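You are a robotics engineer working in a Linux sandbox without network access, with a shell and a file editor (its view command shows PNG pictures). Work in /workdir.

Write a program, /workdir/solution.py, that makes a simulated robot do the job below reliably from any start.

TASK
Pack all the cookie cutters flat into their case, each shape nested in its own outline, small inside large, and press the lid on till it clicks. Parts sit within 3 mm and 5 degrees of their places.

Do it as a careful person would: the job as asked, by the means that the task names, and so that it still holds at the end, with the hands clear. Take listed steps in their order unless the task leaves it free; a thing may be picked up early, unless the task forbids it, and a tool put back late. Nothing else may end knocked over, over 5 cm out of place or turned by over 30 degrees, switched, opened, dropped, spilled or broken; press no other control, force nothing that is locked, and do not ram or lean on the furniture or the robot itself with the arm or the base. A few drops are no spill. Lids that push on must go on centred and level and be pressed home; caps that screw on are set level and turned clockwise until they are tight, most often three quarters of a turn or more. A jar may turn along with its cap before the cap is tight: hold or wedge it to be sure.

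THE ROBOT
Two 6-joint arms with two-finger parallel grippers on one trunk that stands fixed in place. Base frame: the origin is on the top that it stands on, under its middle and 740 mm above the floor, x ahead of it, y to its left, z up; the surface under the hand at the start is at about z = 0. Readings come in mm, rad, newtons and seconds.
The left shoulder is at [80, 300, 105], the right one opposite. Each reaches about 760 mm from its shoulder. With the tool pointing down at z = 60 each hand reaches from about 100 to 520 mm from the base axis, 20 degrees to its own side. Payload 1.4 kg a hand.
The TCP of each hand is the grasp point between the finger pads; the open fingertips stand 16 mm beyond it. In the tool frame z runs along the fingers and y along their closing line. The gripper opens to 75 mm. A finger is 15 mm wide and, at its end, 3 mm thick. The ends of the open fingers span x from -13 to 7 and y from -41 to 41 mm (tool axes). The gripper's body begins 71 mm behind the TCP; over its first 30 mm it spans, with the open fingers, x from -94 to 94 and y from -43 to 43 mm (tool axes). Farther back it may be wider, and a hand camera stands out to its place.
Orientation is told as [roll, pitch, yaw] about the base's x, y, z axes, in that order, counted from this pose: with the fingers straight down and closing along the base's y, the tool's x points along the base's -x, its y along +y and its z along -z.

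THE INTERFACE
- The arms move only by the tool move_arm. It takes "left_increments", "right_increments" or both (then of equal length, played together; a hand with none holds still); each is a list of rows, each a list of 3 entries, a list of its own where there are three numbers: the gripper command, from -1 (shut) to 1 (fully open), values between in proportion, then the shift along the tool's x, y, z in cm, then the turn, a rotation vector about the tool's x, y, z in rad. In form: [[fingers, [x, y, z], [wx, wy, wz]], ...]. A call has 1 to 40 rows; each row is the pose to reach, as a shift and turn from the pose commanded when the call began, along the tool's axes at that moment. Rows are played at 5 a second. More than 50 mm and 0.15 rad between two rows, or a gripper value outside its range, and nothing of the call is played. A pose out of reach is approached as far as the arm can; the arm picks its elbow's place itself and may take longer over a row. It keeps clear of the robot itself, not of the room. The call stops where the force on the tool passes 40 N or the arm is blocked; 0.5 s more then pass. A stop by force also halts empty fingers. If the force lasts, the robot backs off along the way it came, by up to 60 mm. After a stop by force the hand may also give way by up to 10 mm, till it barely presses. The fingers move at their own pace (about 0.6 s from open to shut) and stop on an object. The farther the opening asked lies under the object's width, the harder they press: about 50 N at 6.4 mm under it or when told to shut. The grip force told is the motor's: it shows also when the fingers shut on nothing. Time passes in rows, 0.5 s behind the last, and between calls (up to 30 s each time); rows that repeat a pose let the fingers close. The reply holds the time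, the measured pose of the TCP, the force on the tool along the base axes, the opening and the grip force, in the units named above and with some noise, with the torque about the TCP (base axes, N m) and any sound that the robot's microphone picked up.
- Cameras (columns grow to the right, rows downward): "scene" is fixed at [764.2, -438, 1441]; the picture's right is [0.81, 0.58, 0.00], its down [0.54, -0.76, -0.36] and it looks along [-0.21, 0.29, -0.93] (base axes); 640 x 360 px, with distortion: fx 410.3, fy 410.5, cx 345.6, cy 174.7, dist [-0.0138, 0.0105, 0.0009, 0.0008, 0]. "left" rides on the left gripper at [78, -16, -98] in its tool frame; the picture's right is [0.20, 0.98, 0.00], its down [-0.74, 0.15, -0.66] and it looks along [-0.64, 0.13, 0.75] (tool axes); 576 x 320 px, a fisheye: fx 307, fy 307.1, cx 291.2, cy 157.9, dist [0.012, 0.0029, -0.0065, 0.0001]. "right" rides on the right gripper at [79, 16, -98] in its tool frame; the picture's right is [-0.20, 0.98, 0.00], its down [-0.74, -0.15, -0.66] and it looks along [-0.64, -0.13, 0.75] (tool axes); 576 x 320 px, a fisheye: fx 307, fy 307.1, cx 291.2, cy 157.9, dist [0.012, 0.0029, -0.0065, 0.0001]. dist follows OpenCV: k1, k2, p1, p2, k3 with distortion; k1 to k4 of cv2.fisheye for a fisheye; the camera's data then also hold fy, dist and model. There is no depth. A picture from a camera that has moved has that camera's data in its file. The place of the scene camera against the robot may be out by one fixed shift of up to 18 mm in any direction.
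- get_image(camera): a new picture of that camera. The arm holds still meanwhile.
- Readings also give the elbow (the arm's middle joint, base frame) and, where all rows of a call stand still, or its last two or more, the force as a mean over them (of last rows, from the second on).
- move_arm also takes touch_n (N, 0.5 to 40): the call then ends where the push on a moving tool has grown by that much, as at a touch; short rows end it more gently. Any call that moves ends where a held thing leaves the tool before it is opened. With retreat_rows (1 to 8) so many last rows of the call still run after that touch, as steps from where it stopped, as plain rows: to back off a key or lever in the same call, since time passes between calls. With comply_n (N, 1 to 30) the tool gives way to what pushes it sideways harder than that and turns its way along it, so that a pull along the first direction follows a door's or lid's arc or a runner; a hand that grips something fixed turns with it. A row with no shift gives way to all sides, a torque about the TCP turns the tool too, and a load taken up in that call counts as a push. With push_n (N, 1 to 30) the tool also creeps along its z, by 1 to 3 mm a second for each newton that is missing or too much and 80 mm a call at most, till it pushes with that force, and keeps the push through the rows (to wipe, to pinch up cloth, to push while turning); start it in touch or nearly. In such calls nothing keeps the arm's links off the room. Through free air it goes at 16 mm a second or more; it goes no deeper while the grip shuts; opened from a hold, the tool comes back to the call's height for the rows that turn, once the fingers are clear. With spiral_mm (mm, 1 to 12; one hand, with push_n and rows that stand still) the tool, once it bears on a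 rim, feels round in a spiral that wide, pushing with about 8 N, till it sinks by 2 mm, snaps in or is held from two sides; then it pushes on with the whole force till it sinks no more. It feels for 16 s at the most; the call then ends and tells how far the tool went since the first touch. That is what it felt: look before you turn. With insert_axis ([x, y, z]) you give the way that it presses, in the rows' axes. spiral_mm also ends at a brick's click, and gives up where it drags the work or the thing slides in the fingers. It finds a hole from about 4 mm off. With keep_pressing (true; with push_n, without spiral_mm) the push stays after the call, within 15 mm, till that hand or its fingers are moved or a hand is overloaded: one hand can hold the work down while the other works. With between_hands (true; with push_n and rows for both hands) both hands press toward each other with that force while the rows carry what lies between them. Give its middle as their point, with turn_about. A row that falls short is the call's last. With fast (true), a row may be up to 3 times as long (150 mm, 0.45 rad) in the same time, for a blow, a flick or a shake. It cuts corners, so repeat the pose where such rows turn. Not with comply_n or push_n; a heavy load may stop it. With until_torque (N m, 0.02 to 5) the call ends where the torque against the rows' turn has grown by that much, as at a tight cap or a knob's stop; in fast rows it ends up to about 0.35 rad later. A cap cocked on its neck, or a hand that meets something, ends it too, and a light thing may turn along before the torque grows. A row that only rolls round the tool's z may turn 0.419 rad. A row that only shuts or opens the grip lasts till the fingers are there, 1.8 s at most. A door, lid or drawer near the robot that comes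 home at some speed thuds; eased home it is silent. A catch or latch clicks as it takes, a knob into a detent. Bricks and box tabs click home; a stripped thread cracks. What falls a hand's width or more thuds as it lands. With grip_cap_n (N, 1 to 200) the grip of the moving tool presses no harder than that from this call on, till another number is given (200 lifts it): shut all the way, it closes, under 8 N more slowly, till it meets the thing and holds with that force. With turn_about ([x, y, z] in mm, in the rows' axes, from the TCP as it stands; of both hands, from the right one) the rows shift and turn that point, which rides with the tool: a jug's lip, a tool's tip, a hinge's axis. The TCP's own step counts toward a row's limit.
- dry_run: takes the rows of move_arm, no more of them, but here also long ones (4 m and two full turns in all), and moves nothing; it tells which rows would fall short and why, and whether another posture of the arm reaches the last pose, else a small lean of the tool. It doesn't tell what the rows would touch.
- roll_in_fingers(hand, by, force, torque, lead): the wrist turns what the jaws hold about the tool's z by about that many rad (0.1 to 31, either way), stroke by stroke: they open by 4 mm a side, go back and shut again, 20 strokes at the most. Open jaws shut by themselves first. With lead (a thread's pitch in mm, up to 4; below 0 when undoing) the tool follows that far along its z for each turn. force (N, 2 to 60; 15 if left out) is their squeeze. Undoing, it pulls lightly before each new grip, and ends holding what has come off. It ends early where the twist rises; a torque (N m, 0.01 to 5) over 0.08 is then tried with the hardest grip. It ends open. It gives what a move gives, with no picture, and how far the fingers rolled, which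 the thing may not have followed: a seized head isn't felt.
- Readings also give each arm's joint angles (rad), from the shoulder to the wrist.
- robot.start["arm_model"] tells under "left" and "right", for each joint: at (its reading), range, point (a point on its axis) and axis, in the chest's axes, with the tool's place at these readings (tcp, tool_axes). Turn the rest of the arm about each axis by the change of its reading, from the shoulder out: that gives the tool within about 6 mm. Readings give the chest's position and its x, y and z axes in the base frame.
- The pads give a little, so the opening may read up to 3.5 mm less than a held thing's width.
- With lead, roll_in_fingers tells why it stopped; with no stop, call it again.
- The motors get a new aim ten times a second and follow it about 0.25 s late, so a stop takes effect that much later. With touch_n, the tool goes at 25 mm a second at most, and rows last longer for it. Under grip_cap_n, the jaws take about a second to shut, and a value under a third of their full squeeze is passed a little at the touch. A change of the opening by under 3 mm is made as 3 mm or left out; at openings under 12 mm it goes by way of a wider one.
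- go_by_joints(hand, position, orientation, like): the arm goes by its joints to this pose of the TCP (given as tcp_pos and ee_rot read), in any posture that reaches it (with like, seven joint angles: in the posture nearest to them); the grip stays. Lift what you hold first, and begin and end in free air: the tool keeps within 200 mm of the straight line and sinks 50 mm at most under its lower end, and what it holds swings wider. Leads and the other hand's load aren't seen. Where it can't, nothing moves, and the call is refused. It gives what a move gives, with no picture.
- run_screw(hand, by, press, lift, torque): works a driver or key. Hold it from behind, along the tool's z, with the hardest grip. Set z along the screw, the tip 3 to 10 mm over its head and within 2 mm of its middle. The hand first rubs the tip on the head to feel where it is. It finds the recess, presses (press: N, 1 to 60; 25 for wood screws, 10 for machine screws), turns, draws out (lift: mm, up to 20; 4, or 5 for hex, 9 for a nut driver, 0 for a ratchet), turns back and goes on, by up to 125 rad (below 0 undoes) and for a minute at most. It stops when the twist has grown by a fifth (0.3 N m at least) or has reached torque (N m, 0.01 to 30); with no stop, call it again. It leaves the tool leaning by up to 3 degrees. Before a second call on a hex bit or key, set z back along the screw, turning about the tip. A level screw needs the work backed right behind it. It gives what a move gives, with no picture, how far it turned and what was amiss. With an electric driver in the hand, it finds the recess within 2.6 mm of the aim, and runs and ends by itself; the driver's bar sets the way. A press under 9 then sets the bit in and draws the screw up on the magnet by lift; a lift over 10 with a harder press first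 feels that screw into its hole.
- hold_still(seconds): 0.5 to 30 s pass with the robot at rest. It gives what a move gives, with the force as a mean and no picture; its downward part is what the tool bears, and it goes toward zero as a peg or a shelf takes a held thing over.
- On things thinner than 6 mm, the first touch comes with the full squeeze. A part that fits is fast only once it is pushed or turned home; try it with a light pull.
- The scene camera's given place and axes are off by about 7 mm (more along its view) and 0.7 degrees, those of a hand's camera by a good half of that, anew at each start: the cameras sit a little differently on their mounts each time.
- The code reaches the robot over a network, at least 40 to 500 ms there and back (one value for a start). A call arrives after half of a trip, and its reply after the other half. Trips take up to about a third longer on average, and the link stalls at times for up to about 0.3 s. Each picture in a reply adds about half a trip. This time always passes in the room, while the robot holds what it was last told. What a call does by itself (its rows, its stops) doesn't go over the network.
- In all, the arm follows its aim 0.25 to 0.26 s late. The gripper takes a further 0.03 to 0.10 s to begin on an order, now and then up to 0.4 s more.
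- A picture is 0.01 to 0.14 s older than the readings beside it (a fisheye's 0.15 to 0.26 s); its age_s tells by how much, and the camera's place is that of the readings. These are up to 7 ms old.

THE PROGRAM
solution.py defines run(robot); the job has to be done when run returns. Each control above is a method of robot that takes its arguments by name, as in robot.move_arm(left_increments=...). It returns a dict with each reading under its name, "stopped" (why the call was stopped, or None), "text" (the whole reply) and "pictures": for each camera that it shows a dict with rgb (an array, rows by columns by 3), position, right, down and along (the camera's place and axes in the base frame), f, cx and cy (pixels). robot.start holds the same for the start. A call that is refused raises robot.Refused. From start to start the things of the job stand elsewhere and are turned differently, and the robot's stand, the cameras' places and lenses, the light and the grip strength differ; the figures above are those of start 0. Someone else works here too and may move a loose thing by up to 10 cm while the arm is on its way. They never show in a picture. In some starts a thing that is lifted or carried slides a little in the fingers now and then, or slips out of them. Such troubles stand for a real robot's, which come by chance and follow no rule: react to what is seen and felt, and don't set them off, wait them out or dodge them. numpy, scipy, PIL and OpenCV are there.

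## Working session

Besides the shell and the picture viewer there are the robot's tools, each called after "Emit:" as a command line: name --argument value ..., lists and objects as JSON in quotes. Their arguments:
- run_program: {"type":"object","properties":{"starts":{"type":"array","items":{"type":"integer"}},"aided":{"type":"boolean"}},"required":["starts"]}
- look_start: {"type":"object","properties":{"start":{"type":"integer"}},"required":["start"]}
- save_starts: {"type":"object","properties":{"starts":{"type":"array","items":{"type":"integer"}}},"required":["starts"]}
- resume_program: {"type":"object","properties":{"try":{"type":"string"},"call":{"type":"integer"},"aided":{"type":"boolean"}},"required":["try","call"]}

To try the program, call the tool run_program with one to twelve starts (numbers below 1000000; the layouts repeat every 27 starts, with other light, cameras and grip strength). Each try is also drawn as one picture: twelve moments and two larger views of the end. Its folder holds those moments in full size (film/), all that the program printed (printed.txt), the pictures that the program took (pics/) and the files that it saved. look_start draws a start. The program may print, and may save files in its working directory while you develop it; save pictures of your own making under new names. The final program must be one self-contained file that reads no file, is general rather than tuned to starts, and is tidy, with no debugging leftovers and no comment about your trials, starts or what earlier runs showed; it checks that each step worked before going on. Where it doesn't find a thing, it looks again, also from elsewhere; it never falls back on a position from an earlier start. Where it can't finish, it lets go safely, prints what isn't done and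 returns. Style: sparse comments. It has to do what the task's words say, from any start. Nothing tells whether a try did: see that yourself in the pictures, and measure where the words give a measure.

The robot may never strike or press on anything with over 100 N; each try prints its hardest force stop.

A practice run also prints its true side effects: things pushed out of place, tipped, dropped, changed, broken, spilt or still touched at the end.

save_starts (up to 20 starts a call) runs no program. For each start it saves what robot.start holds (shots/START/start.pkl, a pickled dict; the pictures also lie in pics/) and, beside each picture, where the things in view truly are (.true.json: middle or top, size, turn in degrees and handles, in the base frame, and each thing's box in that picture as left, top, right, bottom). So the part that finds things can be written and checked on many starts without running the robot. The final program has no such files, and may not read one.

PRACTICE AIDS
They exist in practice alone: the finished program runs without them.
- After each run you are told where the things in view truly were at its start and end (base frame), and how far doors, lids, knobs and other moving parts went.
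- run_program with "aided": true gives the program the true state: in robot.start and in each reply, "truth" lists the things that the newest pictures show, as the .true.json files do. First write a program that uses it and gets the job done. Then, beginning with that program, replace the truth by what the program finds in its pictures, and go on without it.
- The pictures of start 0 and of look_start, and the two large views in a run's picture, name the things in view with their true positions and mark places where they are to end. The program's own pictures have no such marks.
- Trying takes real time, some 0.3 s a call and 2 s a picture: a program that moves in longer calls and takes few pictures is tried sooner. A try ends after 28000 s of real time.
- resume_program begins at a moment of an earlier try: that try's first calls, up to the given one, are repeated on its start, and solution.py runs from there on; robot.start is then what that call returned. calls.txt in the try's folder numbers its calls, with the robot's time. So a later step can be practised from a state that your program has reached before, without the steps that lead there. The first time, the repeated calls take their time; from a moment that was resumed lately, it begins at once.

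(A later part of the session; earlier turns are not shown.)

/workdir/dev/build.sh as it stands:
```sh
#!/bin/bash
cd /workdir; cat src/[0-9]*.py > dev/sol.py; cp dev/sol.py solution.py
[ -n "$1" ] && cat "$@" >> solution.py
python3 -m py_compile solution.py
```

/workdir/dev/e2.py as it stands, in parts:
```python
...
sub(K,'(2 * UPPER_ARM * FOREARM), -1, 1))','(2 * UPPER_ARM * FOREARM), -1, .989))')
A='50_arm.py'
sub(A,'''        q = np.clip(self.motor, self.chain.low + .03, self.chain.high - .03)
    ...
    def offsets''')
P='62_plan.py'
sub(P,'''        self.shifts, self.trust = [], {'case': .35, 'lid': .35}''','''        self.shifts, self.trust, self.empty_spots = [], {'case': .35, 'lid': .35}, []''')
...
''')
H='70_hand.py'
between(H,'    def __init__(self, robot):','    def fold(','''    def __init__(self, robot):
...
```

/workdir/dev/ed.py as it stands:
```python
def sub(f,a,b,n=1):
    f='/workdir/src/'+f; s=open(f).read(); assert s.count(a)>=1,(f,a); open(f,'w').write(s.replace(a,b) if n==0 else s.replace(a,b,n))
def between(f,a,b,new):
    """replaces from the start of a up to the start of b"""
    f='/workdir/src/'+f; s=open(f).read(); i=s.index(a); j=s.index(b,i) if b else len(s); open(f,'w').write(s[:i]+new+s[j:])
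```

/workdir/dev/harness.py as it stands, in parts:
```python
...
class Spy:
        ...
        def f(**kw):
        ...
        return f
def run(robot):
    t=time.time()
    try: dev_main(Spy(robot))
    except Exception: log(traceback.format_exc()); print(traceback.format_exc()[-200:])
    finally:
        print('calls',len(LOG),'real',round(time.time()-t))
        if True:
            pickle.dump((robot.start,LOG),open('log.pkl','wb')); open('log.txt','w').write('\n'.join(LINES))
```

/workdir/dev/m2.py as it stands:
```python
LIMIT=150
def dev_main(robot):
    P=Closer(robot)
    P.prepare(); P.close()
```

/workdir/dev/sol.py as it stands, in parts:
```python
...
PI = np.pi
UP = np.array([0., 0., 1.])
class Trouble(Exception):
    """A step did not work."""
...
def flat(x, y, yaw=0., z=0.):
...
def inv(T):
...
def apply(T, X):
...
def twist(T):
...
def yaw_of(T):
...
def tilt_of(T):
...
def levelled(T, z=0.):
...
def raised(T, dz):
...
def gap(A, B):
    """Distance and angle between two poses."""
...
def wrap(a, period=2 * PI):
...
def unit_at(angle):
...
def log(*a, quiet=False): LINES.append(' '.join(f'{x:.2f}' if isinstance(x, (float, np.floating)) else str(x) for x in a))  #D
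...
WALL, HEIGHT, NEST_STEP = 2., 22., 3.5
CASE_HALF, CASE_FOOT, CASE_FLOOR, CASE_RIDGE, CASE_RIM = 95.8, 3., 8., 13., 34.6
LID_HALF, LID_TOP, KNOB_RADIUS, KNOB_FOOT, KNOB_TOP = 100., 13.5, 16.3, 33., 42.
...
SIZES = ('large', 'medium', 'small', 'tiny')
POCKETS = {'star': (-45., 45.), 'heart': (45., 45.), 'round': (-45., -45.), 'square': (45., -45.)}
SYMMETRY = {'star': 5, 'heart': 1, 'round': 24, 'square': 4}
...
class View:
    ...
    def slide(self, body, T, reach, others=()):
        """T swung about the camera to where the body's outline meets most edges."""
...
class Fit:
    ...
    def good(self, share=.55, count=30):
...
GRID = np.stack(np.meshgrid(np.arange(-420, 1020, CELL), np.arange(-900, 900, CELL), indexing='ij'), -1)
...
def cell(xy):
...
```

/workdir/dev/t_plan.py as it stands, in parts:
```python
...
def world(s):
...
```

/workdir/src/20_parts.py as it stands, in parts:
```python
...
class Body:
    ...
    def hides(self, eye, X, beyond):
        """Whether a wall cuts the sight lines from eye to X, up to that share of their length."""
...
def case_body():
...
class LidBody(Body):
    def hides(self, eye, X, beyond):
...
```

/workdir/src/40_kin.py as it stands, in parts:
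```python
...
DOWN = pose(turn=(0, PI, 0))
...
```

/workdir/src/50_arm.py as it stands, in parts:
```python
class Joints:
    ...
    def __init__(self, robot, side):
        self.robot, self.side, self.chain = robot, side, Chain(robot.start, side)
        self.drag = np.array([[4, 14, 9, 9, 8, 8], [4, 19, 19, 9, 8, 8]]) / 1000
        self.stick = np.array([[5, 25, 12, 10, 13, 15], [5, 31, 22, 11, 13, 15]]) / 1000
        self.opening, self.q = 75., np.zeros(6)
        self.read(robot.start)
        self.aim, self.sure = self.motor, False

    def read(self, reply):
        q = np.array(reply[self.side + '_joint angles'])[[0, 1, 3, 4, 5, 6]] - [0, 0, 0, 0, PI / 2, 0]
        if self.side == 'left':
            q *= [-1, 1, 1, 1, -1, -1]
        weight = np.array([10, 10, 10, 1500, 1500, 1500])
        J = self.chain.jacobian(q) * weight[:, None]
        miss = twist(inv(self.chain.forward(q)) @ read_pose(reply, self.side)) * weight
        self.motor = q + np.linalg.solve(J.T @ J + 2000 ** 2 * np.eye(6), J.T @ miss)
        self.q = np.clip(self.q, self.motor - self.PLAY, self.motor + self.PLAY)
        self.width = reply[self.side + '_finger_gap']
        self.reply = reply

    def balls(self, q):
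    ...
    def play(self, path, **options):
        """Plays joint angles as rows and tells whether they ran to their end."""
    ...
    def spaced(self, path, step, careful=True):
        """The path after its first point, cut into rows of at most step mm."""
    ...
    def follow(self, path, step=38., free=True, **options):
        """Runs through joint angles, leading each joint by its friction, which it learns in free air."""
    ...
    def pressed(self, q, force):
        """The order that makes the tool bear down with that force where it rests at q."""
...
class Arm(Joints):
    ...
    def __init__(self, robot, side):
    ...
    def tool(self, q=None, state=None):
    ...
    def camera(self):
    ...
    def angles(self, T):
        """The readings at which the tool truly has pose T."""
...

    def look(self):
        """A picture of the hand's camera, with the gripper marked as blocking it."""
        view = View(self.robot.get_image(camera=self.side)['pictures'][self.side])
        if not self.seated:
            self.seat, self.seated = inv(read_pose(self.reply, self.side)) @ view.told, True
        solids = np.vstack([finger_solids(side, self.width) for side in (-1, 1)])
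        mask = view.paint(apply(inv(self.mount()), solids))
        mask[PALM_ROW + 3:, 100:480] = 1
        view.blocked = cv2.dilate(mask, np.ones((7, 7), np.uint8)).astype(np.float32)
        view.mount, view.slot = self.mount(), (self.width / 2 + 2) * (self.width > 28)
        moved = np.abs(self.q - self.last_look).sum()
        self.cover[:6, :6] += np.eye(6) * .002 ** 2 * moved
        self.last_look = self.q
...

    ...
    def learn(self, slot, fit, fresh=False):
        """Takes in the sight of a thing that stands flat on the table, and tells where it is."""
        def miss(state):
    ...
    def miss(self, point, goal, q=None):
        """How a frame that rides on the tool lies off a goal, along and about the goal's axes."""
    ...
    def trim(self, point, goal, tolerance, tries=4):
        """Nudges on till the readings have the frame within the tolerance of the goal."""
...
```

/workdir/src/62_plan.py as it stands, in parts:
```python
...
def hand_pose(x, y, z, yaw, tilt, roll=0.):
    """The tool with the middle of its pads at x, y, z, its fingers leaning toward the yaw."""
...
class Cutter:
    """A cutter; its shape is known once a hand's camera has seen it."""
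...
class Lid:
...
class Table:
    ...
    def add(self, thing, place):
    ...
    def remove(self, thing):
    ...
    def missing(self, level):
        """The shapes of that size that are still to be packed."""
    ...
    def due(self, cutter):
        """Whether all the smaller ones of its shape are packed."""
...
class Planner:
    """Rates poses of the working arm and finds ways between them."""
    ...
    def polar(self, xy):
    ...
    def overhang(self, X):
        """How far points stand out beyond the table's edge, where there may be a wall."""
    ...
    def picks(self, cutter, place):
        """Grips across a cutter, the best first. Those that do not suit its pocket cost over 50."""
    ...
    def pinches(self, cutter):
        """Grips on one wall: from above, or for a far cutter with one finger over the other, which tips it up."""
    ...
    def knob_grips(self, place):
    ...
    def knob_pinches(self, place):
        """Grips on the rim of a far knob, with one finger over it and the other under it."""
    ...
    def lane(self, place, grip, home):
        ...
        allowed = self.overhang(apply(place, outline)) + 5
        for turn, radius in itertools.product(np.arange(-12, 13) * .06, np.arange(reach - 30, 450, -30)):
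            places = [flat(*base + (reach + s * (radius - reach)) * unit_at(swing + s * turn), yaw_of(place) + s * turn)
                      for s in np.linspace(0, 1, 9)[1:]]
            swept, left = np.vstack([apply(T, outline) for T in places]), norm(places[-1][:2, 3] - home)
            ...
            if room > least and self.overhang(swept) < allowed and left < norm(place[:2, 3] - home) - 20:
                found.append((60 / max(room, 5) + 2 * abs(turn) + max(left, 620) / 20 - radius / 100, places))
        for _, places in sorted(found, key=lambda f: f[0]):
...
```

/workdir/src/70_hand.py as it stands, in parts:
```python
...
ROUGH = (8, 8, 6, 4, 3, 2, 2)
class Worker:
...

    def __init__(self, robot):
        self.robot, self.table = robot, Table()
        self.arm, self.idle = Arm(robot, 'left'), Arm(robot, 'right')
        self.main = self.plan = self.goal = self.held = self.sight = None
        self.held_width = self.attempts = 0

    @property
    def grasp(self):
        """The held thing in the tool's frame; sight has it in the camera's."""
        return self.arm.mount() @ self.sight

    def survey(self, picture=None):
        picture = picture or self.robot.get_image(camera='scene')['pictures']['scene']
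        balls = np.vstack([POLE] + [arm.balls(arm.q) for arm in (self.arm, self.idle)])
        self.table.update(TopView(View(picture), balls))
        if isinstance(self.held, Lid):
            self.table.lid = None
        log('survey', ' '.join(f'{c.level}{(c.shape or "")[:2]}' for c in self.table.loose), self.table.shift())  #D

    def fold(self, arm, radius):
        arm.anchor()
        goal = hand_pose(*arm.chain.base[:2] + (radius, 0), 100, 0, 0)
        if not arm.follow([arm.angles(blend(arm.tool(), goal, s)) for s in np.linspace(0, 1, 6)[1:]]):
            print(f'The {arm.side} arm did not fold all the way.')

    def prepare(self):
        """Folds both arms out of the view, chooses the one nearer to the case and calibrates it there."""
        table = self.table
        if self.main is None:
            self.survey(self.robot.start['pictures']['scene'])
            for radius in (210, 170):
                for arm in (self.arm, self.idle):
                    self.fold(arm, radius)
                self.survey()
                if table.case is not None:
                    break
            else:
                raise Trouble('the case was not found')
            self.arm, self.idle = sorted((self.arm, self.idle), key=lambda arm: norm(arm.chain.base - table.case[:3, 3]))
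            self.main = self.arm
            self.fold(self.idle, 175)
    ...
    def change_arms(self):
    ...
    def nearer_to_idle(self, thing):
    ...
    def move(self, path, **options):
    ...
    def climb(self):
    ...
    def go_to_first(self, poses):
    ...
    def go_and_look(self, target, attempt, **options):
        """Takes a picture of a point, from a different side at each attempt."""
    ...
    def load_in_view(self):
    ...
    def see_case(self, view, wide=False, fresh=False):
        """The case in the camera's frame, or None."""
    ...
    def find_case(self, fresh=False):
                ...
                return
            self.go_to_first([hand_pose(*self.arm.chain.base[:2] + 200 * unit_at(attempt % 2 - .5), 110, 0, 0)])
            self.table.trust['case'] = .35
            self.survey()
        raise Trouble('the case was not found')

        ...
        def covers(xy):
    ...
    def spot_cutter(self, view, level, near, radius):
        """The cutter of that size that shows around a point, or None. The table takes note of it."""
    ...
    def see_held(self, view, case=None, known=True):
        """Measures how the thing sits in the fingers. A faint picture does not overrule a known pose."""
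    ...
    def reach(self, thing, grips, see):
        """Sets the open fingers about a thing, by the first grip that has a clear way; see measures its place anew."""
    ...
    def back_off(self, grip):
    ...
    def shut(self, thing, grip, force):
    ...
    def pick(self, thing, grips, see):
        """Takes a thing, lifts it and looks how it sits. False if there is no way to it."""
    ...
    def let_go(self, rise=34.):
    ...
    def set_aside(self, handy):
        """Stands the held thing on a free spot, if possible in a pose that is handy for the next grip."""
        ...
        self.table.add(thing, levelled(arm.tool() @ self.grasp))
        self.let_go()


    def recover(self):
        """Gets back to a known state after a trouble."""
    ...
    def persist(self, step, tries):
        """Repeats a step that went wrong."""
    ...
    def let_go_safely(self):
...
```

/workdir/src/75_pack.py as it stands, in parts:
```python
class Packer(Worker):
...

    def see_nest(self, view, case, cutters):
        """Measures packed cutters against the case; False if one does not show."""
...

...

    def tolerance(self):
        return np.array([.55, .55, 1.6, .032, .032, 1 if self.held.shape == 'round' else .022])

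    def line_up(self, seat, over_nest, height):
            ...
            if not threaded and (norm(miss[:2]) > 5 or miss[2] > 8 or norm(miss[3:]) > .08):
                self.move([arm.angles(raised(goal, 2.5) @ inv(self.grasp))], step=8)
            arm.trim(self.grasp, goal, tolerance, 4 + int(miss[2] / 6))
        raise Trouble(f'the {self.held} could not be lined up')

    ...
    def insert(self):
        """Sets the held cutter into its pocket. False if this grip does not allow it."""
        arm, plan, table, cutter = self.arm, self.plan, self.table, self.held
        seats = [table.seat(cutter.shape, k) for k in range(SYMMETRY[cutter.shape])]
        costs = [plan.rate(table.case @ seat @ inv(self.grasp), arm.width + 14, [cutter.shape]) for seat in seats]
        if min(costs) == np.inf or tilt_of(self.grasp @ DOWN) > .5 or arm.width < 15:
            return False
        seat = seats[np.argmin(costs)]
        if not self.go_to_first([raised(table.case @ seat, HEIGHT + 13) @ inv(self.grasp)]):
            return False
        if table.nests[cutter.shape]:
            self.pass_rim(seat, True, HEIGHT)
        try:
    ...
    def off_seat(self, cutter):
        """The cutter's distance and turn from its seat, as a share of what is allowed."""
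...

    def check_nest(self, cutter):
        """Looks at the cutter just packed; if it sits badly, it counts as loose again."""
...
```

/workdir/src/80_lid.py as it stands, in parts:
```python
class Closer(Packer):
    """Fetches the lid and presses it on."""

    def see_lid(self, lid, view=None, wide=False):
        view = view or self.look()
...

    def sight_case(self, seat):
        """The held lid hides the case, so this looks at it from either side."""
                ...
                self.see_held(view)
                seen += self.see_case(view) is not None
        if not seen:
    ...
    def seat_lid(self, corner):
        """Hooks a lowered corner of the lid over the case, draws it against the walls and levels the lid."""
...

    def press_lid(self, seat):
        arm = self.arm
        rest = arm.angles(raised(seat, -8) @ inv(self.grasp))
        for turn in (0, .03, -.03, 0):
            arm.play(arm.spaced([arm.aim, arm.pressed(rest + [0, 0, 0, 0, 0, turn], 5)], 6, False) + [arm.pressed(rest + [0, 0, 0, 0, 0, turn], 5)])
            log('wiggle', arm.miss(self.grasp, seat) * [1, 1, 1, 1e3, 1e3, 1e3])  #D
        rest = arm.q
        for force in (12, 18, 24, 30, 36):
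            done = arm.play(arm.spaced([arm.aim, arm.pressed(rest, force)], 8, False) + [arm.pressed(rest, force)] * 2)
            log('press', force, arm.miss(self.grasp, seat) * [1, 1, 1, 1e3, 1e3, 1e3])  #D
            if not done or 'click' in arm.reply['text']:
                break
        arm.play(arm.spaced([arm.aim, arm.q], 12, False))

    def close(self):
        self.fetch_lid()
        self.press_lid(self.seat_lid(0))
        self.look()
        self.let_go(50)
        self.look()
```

```bash
cd /workdir/dev; cat > e3.py <<'E'
from ed import *
H='70_hand.py'
sub(H,'''        self.let_go()


    def recover''','''        self.let_go()

    def recover''')
K='75_pack.py'
between(K,'    def see_nest(','    def tolerance','''    def fit_packed(self, view, case, cutter, spread, reaches=(6, 4, 3, 2, 2)):
        others = [(c.body, case @ c.place) for c in self.table.nests[cutter.shape] if c is not cutter]
        return view.fit(cutter.body, case @ cutter.place, spread, reaches, others + self.load_in_view() + [(case_body(), case)])

    def see_inner(self, view, case, cutter):
        """Measures a packed cutter that the held one partly hides."""
        fit = self.fit_packed(view, case, cutter, (3, 3, .3, .008, .008, .08))
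        steady = self.fit_packed(view, case, cutter, (.1, .1, .1, .002, .002, .002), (2, 2))
        log('  nest', cutter.level, fit.share, steady.share, fit.count, twist(inv(self.table.seat(cutter.shape)) @ inv(case) @ fit.place) * [1, 1, 1, 1e3, 1e3, 1e3], quiet=True)  #D
        if fit.good(min(max(steady.share + .17, .5), .75), 20):
            cutter.place = levelled(inv(case) @ fit.place, CASE_FLOOR)
        elif not steady.good(.25, 10):
            raise Trouble(f'the {cutter} does not show in its pocket')

    def see_pocket(self, seat, over_nest):
        """Where the held cutter has to go: on its seat, or else round the one that stands there."""
        view, cutter, before = self.look(), self.held, self.table.case
        case = self.see_case(view)
        self.see_held(view, case)
        if case is None or gap(before, self.table.case)[0] > 20:
            raise Trouble('the case is not where it was')
        if over_nest:
            inner = self.table.nests[cutter.shape][-1]
            self.see_inner(view, case, inner)
            turn = wrap(yaw_of(inner.place) - yaw_of(seat), 2 * PI / SYMMETRY[cutter.shape])
            seat = flat(*inner.place[:2, 3], yaw_of(seat) + turn, CASE_FLOOR)
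        goal = self.arm.camera() @ case @ seat
        if cutter.shape == 'round':
            goal = goal @ flat(0, 0, yaw_of(inv(goal) @ self.arm.tool() @ self.grasp))
        return goal

''')
sub(K,'''                self.move([arm.angles(raised(goal, 2.5) @ inv(self.grasp))], step=8)
            arm.trim(self.grasp, goal, tolerance, 4 + int(miss[2] / 6))''','''                self.move([arm.angles(raised(goal, 6) @ inv(self.grasp))], step=8)
            arm.trim(self.grasp, goal, tolerance, 4 + int(max(miss[2], 0) / 6))''')
sub(K,'''        seats = [table.seat(cutter.shape, k) for k in range(SYMMETRY[cutter.shape])]
''','''        if arm is not self.main or not table.due(cutter) or tilt_of(self.grasp @ DOWN) > .5 or arm.width < 15:
            return False
        seats = [table.seat(cutter.shape, k) for k in range(SYMMETRY[cutter.shape])]
''')
sub(K,'''        if min(costs) == np.inf or tilt_of(self.grasp @ DOWN) > .5 or arm.width < 15:
            return False
        seat = seats[np.argmin(costs)]
        if not self.go_to_first([raised(table.case @ seat, HEIGHT + 13) @ inv(self.grasp)]):
            return False
''','''        seat = seats[np.argmin(costs)]
        if min(costs) == np.inf or not self.go_to_first([raised(table.case @ seat, HEIGHT + 13) @ inv(self.grasp)]):
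            return False
''')
sub(K,'''        self.let_go()
        self.check_nest(cutter)
        return True''','''        self.let_go()
        self.check_nest(cutter.shape, at_hand=True)
        return True''')
between(K,'    def check_nest(',None,'''    def measure_nest(self, view, case, nest):
        """How far each cutter of a nest is off its seat; nan for those that do not show."""
        outer, off = nest[-1], np.full(len(nest), np.nan)
        lying, free = (self.fit_packed(view, case, outer, spread) for spread in ((3, 3, .4, .008, .008, .08), (4, 4, 4, .1, .1, .1)))
        log('CHECK', str(outer), lying.share, free.share, twist(inv(case @ self.table.seat(outer.shape)) @ lying.place)[:2], twist(inv(case @ self.table.seat(outer.shape)) @ free.place)[:5] * [1, 1, 1, 1e3, 1e3])  #D
        if lying.good(max(.62, free.share - .12)):
            outer.place = levelled(inv(case) @ lying.place, CASE_FLOOR)
            off[-1] = self.off_seat(outer)
        elif free.good(.75):
            outer.place = inv(case) @ free.place
            off[-1] = max(self.off_seat(outer), .76)
        for k, cutter in enumerate(nest[:-1]):
            fit = self.fit_packed(view, case, cutter, (1.5, 1.5, .3, .008, .008, .03), (3, 2, 2))
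            if fit.good(.6, 20):
                cutter.place = levelled(inv(case) @ fit.place, CASE_FLOOR)
                off[k] = self.off_seat(cutter)
        log('  inner', off * 3)  #D
        return off

    def check_nest(self, shape, at_hand=False):
        """Looks at a nest, from more sides if in doubt. Cutters that sit badly count as loose again."""
        table = self.table
        nest = table.nests[shape]
        votes = np.zeros(len(nest))
        for attempt in range(-at_hand, 4):
            view = self.go_and_look(apply(table.case @ table.seat(shape), HEIGHT * UP), attempt) if attempt >= 0 else self.look()
            case = self.see_case(view)
            if case is None:
                self.find_case()
                continue
            off = self.measure_nest(view, case, nest)
            if off[-1] < .75 and not (off[:-1] > .8).any():
                return
            votes += off > .75
            if votes.max() >= 3:
                break
        first = np.argmax(votes >= 2) if votes.max() >= 2 else len(nest) - 1
        bad = nest[first]
        while len(nest) > first:
            table.add(nest[-1], table.case @ nest.pop().place)
        raise Trouble(f'the {bad} is not on its seat')

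    def find_cutter(self, spot):
        """Looks for the cutter that the table has at a spot."""
        near = spot.place[:2, 3]
        for attempt in range(3):
            cutter = self.spot_cutter(self.go_and_look(np.r_[near, HEIGHT / 2], attempt), spot.level, near, 40 + 40 * attempt)
            if cutter:
                return cutter
        self.table.remove(spot)
        self.table.empty_spots.append(spot)
        raise Trouble(f'the {spot} is not where it seemed to be')

    def search(self, level):
        """Looks all over the table for a cutter, first where the scene picture does not show it bare."""
        table = self.table
        unknown = cv2.blur(np.float32(table.top.top & ~table.top.bare), (61, 61))
        targets = [xy for xy in GRID[::58, ::58].reshape(-1, 2)
                   if table.top.overhang[cell(xy)] < 30 and self.plan.polar(xy)[1] < 780]
        for xy in [table.case[:2, 3]] + sorted(targets, key=lambda xy: -unknown[cell(xy)]):
            view = self.go_and_look(np.r_[xy, HEIGHT / 2], len(self.plan.shunned), heights=(150, 200))
            self.spot_cutter(view, level, xy, 130)
            self.survey()
            spots = [c for c in table.loose if c.level == level]
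            if spots:
                return spots
        table.empty_spots.clear()
        raise Trouble(f'a {SIZES[level]} cutter was not found')

    def take(self, spot):
        cutter, plan = spot if spot.shape else self.find_cutter(spot), self.plan
        return (self.pick(cutter, plan.picks(cutter, cutter.place), self.see_again)
                or self.pick(cutter, plan.pinches(cutter), self.see_again))

    def fetch(self, level):
        """Takes a cutter of that size or one that is in its way, with the other arm if need be."""
        table = self.table
        spots = [c for c in table.loose if c.level == level] or self.search(level)
        cutter = min(spots, key=lambda c: abs(self.plan.polar(c.place[:2, 3])[1] - 330) - 1000 * bool(c.shape)
                     - 2000 * table.covers(c.place[:2, 3]))
        cutter = cutter if cutter.shape else self.find_cutter(cutter)
        if self.take(cutter):
            return
        near = [c for c in table.loose if c is not cutter and gap(c.place, cutter.place)[0] < c.radius + cutter.radius + 25]
        if any(self.take(other) for other in sorted(near, key=lambda c: c.level)):
            return
        if self.nearer_to_idle(cutter):
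            self.change_arms()
            if self.take(cutter):
                return
        trouble, cutter.shape = Trouble(f'there is no clear way to the {cutter}'), None
        raise trouble

    def stow(self):
        """Packs the held cutter, or else stands it aside for a better grip."""
        cutter, plan = self.held, self.plan
        self.attempts += 1
        if self.attempts > 1:
            self.find_case()
        if self.attempts > 3 or not self.insert():
            self.set_aside(lambda place: any(grip.cost < 50 for grip in plan.picks(cutter, place)))
            if self.attempts > 1 and self.table.nests[cutter.shape]:
                self.check_nest(cutter.shape)
        self.survey()

    def pack_next(self):
        """Packs one more cutter. True once all are in and have been looked over."""
        if self.held is None:
            if self.arm is not self.main:
                self.change_arms()
            levels = [level for level in range(4) if self.table.missing(level)]
            if not levels:
                for shape in POCKETS:
                    self.check_nest(shape)
                return True
            self.fetch(max(levels))
        self.stow()
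        return False

    def pack(self):
        if not any(self.persist(self.pack_next, 10) for _ in range(45)):
            raise Trouble('the cutters did not all go in')


''')
L='80_lid.py'
between(L,'    def see_lid(','    def sight_case','''    def __init__(self, robot):
        super().__init__(robot)
        self.clicked = False

    def see_lid(self, lid, view=None, wide=False):
        view, back = view or self.look(), inv(self.arm.camera())
        start, others = back @ lid.place, [(case_body(), back @ self.table.case)] * (lid.place[2, 3] < 8)
        fit = view.fit(lid.body, start, (15, 15, 4, .03, .03, .1), ROUGH, others)
        for height, lean in ((0, .08), (17, .2), (CASE_RIM, .2)):
            if fit.good(.7, 50) and not (wide and height == 0):
                break
            starts = [view.slide(lid.body, back @ levelled(lid.place, height) @ flat(0, 0, turn), 60)
                      for turn in np.arange(-5, 6) * .14]
            fit = max([view.fit(lid.body, T, (25, 25, 15, lean, lean, .1), ROUGH, others * (height == 0)) for T in starts] + [fit],
                      key=lambda f: f.count)
        log('lid', fit.share, fit.count, twist(inv(start) @ fit.place) * [1, 1, 1, 1e3, 1e3, 1e3])  #D
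        if not fit.good(.55, 50):
            self.table.trust['lid'] = .35
            raise Trouble('the lid is not where it was')
        place = self.arm.camera() @ fit.place
        if tilt_of(place) < .08 and (place[2, 3] < 10 or gap(place, self.table.case)[0] > 200):
            self.arm.learn('thing', fit, wide)
            place = self.arm.camera() @ fit.place
            place = levelled(place, np.clip(place[2, 3], -3, 3))
        self.table.add(lid, place)

    def find_lid(self):
        table = self.table
        for attempt in range(4):
            if table.lid is not None:
                lid = Lid(table.lid)
                try:
                    self.see_lid(lid, self.go_and_look(apply(lid.place, LID_TOP * UP), attempt, heights=(110, 150, 200)), True)
                    return lid
                except Trouble as trouble:
                    print(f'Looking again: {trouble}.')
            self.stand_back(attempt)
        raise Trouble('the lid was not found')

    def draw_in(self, lid):
        """Pinches the rim of a far lid's knob and slides the lid nearer. False if this arm cannot."""
        arm, plan, home = self.arm, self.plan, self.main.chain.base[:2]
        grip = self.reach(lid, [g for g in plan.knob_pinches(lid.place)[:8] if plan.lane(lid.place, g, home)], self.see_lid)
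        if grip is None:
            return False
        lane = plan.lane(lid.place, grip, home) or []
        self.shut(lid, grip, 12.)
        arm.follow([arm.angles(T) for T in lane], step=14, free=False) if lane else None
        self.table.lid = levelled(arm.tool() @ grip.shut)
        log('dragged', self.table.lid[:2, 3], arm.width)  #D
        self.back_off(grip)
        self.climb()
        return True

    def fetch_lid(self):
        """Ends with the lid held by an upright hand."""
        for _ in range(8):
            if self.held is not None:
                if self.attempts < 3 and tilt_of(self.grasp @ DOWN) < .36:
                    return
                self.set_aside(lambda place: any(tilt_of(g.open @ DOWN) < .2 for g in self.plan.knob_grips(place)[:1]))
            if self.arm is not self.main:
                self.change_arms()
            lid = self.find_lid()
            if self.pick(lid, self.plan.knob_grips(lid.place), self.see_lid) or self.draw_in(lid):
                continue
            if self.nearer_to_idle(lid):
                self.change_arms()
                lid = self.find_lid()
                if self.draw_in(lid):
                    continue
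            raise Trouble('the lid is out of reach')
        raise Trouble('the lid could not be brought near')

''')
sub(L,"seen += self.see_case(view) is not None","seen += self.see_case(view, wide=True) is not None")
between(L,'    def press_lid(',None,'''    def press_lid(self, seat):
        """Settles the lid with a wiggle, then presses harder and harder till it clicks."""
        arm = self.arm

        def press(q, force, step):
            order = arm.pressed(q, force)
            arm.play(arm.spaced([arm.aim, order], step, False) + [order])
            log('press', force, arm.miss(self.grasp, seat) * [1, 1, 1, 1e3, 1e3, 1e3], arm.reply[arm.side + '_force'], arm.heard)  #D
            self.clicked = 'snap' in arm.heard or 'click' in arm.heard

        arm.heard, rest = '', arm.angles(raised(seat, -8) @ inv(self.grasp))
        for turn in (0, .03, -.03, 0):
            press(rest + [0, 0, 0, 0, 0, turn], 5, 6)
        seated, rest = arm.miss(self.grasp, seat)[2] < -6.5, arm.q
        for force in (14, 20, 26, 32, 38, 46, 56):
            if seated and not self.clicked and arm.width > 20:
                press(rest, force, 9)
        arm.play(arm.spaced([arm.aim, arm.q], 14, False))
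        if not self.clicked:
            raise Trouble('the lid did not click' if seated else 'the lid did not settle on the case')

    def close(self):
        if not self.clicked:
            self.fetch_lid()
            self.attempts += 1
            self.press_lid(self.seat_lid(len(self.plan.shunned)))
        if self.held is not None:
            self.let_go(50)
        self.climb()
        lid = Lid(raised(self.table.case, CASE_RIM - 11))
        self.see_lid(lid, self.go_and_look(apply(lid.place, LID_TOP * UP), len(self.plan.shunned), heights=(150, 200)))
        log('END', twist(inv(self.table.case) @ lid.place))  #D
        if gap(lid.place, self.table.case)[0] > 45 or tilt_of(lid.place) > .06:
            raise Trouble('the lid does not lie level on the case')


''')
open('/workdir/src/90_run.py','w').write('''def run(robot):
    job = Closer(robot)
    try:
        job.persist(job.prepare, 3)
        job.pack()
        job.persist(job.close, 12)
        print('The cutters are packed and the lid has clicked shut.')
    except Trouble as trouble:
        job.let_go_safely()
        left = [f'{SIZES[level]} {shape}' for level in range(4) for shape in job.table.missing(level)]
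        print(f'Not done, as {trouble}. Not packed: {", ".join(left) or "none"}.',
              'The lid has clicked.' if job.clicked else 'The lid is not on.')
''')
sub(H,'''            self.go_to_first([hand_pose(*self.arm.chain.base[:2] + 200 * unit_at(attempt % 2 - .5), 110, 0, 0)])
            self.table.trust['case'] = .35
            self.survey()
''','''            self.table.trust['case'] = .35
            self.stand_back(attempt)
''')
sub(H,'''    def look(self):''','''    def stand_back(self, attempt):
        """Takes a scene picture with the arm out of the way, to one side or the other."""
        swings = np.array([-1.2, .7, -.5, 0])[[attempt % 2, 2, 3]] * np.sign(-self.arm.chain.base[1])
        self.go_to_first([hand_pose(*self.arm.chain.base[:2] + 200 * unit_at(swing), 110, swing, 0) for swing in swings])
        self.survey()

    def look(self):''')
A='50_arm.py'
sub(A,'''        self.opening, self.q = 75., np.zeros(6)''','''        self.opening, self.q, self.heard = 75., np.zeros(6), \'\'''')
sub(A,'''        self.reply = reply
''','''        self.heard += ' '.join(line for line in reply.get('text', '').splitlines() if 'heard' in line)
        self.reply = reply
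''')
s=open('/workdir/dev/harness.py').read()
if 'real_run' not in s: open('/workdir/dev/harness.py','w').write(s.replace('def run(robot):','real_run=run\ndef run(robot):'))
open('/workdir/dev/m1.py','w').write('LIMIT=1600\ndef dev_main(robot): real_run(robot)\n')
open('/workdir/dev/m2.py','w').write('''LIMIT=260
def dev_main(robot):
    P=Closer(robot)
    P.prepare(); P.table.loose=[c for c in P.table.loose]; P.persist(P.close,5)
''')
E
python3 e3.py; cd ..; dev/build.sh; cd dev; cat > t29.py <<'E'
from t_plan import *
for s in range(27):
    arm,tb,P=world(s); tb.loose=[]; t=time.time(); home=arm.chain.base[:2]
    for sh in POCKETS: tb.nests[sh]=[Cutter(0,tb.seat(sh),sh)]
    o=[s,int(P.polar(tb.lid[:2,3])[1])]
    for step in range(4):
        G=P.knob_grips(tb.lid)
        if G: o.append(f'grip {tilt_of(G[0].open@DOWN):.2f}'); break
        G=P.knob_pinches(tb.lid); Q=P
        if not G:
            Q=Planner(P.idle,arm,tb); arm.q=arm.angles(hand_pose(235,-300,100,0,0)); G=Q.knob_pinches(tb.lid); o.append('other')
        L=[(g,Q.lane(tb.lid,g,home)) for g in G[:8]]; L=[l for l in L if l[1]]
        if not L: o.append(f'NONE {len(G)}'); break
        g,l=L[0]; tb.lid=levelled(l[-1]@g.shut); o.append(f'pinch {len(G)}/{len(L)} {tilt_of(g.open@DOWN):.2f} -> {tb.lid[:2,3].round()} r{P.polar(tb.lid[:2,3])[1]:.0f}')
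    print(*o,f'{time.time()-t:.0f}s',flush=True)
E
python3 t29.py
```

```text
0 767 pinch 24/8 1.24 -> [589.  17.] r617 grip 0.72 1s
1 537 grip 0.42 0s
2 682 pinch 24/8 1.24 -> [ 678. -378.] r623 grip 0.72 1s
3 768 pinch 24/8 1.24 -> [ 668. -414.] r618 grip 0.72 1s
4 685 pinch 24/8 1.24 -> [635. -55.] r625 grip 0.72 1s
5 693 pinch 24/8 1.24 -> [ 659. -223.] r603 grip 0.72 1s
6 816 other pinch 24/8 1.24 -> [749.  28.] r763 pinch 18/8 1.24 -> [ 700. -362.] r643 grip 0.80 2s
7 727 pinch 24/8 1.24 -> [ 665. -352.] r608 grip 0.72 1s
8 665 pinch 24/8 1.24 -> [611. -48.] r606 grip 0.72 1s
9 735 pinch 24/8 1.24 -> [ 675. -329.] r616 grip 0.72 1s
10 731 pinch 24/8 1.24 -> [ 658. -426.] r611 grip 0.72 1s
11 732 pinch 24/8 1.24 -> [545.  73.] r612 grip 0.72 1s
12 752 pinch 24/8 1.24 -> [ 646. -436.] r602 grip 0.72 1s
13 650 grip 0.80 0s
14 628 grip 0.80 0s
15 211 grip 0.00 0s
16 722 pinch 24/8 1.24 -> [601.  29.] r633 grip 0.80 1s
17 699 pinch 24/8 1.24 -> [ 619. -542.] r609 grip 0.72 1s
18 676 pinch 24/8 1.24 -> [ 675. -347.] r617 grip 0.72 1s
19 675 pinch 24/8 1.24 -> [589.  15.] r616 grip 0.72 1s
20 659 grip 0.80 0s
21 670 pinch 23/8 1.24 -> [518. 105.] r611 grip 0.72 1s
22 602 grip 0.72 0s
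23 696 pinch 24/8 1.24 -> [ 660. -388.] r606 grip 0.72 1s
24 224 grip 0.00 0s
25 704 pinch 24/8 1.24 -> [ 675. -293.] r615 grip 0.72 1s
26 758 pinch 24/8 1.24 -> [ 668. -277.] r608 grip 0.72 1s
```

```bash
cd /workdir/dev; cat > e4.py <<'E'
from ed import *
P='62_plan.py'
sub(P,'np.arange(-12, 13) * .06, np.arange(reach - 30, 450, -30)):','np.arange(-15, 16) * .06, np.arange(reach - 30, 450, -25)):')
sub(P,'(reach + s * (radius - reach)) * unit_at','(reach + s * s * (radius - reach)) * unit_at')
sub(P,'np.linspace(0, 1, 9)[1:]]','np.linspace(0, 1, 15)[1:]]')
sub(P,'2 * abs(turn) + max(left, 620) / 20 - radius / 100','abs(turn) + max(left, 490) / 25 + 3 * (left > 630)')
L='80_lid.py'
sub(L,'''        grip = self.reach(lid, [g for g in plan.knob_pinches(lid.place)[:8] if plan.lane(lid.place, g, home)], self.see_lid)
''','''        grip = self.reach(lid, (g for g in plan.knob_pinches(lid.place)[:8] if plan.lane(lid.place, g, home)), self.see_lid)
''')
sub(L,'''        lane = plan.lane(lid.place, grip, home) or []
        self.shut(lid, grip, 12.)
        arm.follow([arm.angles(T) for T in lane], step=14, free=False) if lane else None
        self.table.lid = levelled(arm.tool() @ grip.shut)
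        log('dragged', self.table.lid[:2, 3], arm.width)  #D
''','''        lane = plan.lane(lid.place, grip, home)
        if lane:
            self.shut(lid, grip, 12.)
            arm.follow([arm.angles(T) for T in lane], step=16, free=False)
            self.table.lid = levelled(arm.tool() @ grip.shut)
            log('dragged', self.table.lid[:2, 3], arm.width, arm.tool()[2, 3] - lane[-1][2, 3])  #D
''')
E
python3 e4.py; cd ..; dev/build.sh dev/harness.py dev/m2.py; cd dev; sed -i 's/L=\[(g,Q.lane(tb.lid,g,home)) for g in G\[:8\]\]/L=[(g,Q.lane(tb.lid,g,home)) for g in G[:2]]/' t29.py; python3 t29.py | cut -c1-100 | grep pinch
```

```text
0 767 pinch 24/2 1.24 -> [263. 142.] r487 grip 0.30 1s
2 682 pinch 24/2 1.24 -> [ 483. -523.] r478 grip 0.15 0s
3 768 pinch 24/2 1.24 -> [ 462. -578.] r488 grip 0.30 1s
4 685 pinch 24/2 1.24 -> [342.  88.] r480 grip 0.15 0s
5 693 pinch 24/2 1.24 -> [ 545. -355.] r488 grip 0.30 0s
6 816 other pinch 24/2 1.24 -> [522. 237.] r708 pinch 24/2 1.24 -> [302. 112.] r478 grip 0.15 1s
7 727 pinch 24/2 1.24 -> [ 474. -529.] r473 grip 0.15 0s
8 665 pinch 24/2 1.24 -> [232. 154.] r486 grip 0.30 0s
9 735 pinch 24/2 1.24 -> [ 497. -429.] r456 grip 0.00 1s
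10 731 pinch 24/2 1.24 -> [ 446. -579.] r476 grip 0.15 1s
11 732 pinch 24/2 1.24 -> [ 453. -571.] r477 grip 0.15 1s
12 752 pinch 24/2 1.24 -> [ 468. -538.] r472 grip 0.15 0s
16 722 pinch 24/2 1.24 -> [263. 149.] r493 grip 0.30 1s
17 699 pinch 24/2 1.24 -> [ 434. -584.] r469 grip 0.00 0s
18 676 pinch 24/2 1.24 -> [ 460. -549.] r472 grip 0.15 0s
19 675 pinch 24/2 1.24 -> [ 509. -440.] r471 grip 0.15 0s
21 670 pinch 23/2 1.24 -> [278. 112.] r466 grip 0.00 0s
23 696 pinch 24/2 1.24 -> [ 475. -563.] r491 grip 0.30 0s
25 704 pinch 24/2 1.24 -> [ 506. -462.] r475 grip 0.15 0s
26 758 pinch 24/2 1.24 -> [ 514. -452.] r478 grip 0.15 1s
```

```bash
cd /workdir && wc -l src/*.py && ls runs | tail -20
```

```text
   119 src/10_head.py
     3 src/15_log.py
   137 src/20_parts.py
   195 src/30_view.py
    60 src/40_kin.py
   281 src/50_arm.py
    99 src/60_table.py
   387 src/62_plan.py
   405 src/70_hand.py
   223 src/75_pack.py
   153 src/80_lid.py
    12 src/90_run.py
  2074 total
012_start22
012_start24
012_start3
013_start22
013_start24
013_start3
013_start6
014_start0
014_start1
014_start22
014_start24
014_start8
015_start1
015_start14
015_start24
015_start28
015_start41
016_start24
016_start3
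016_start6
```

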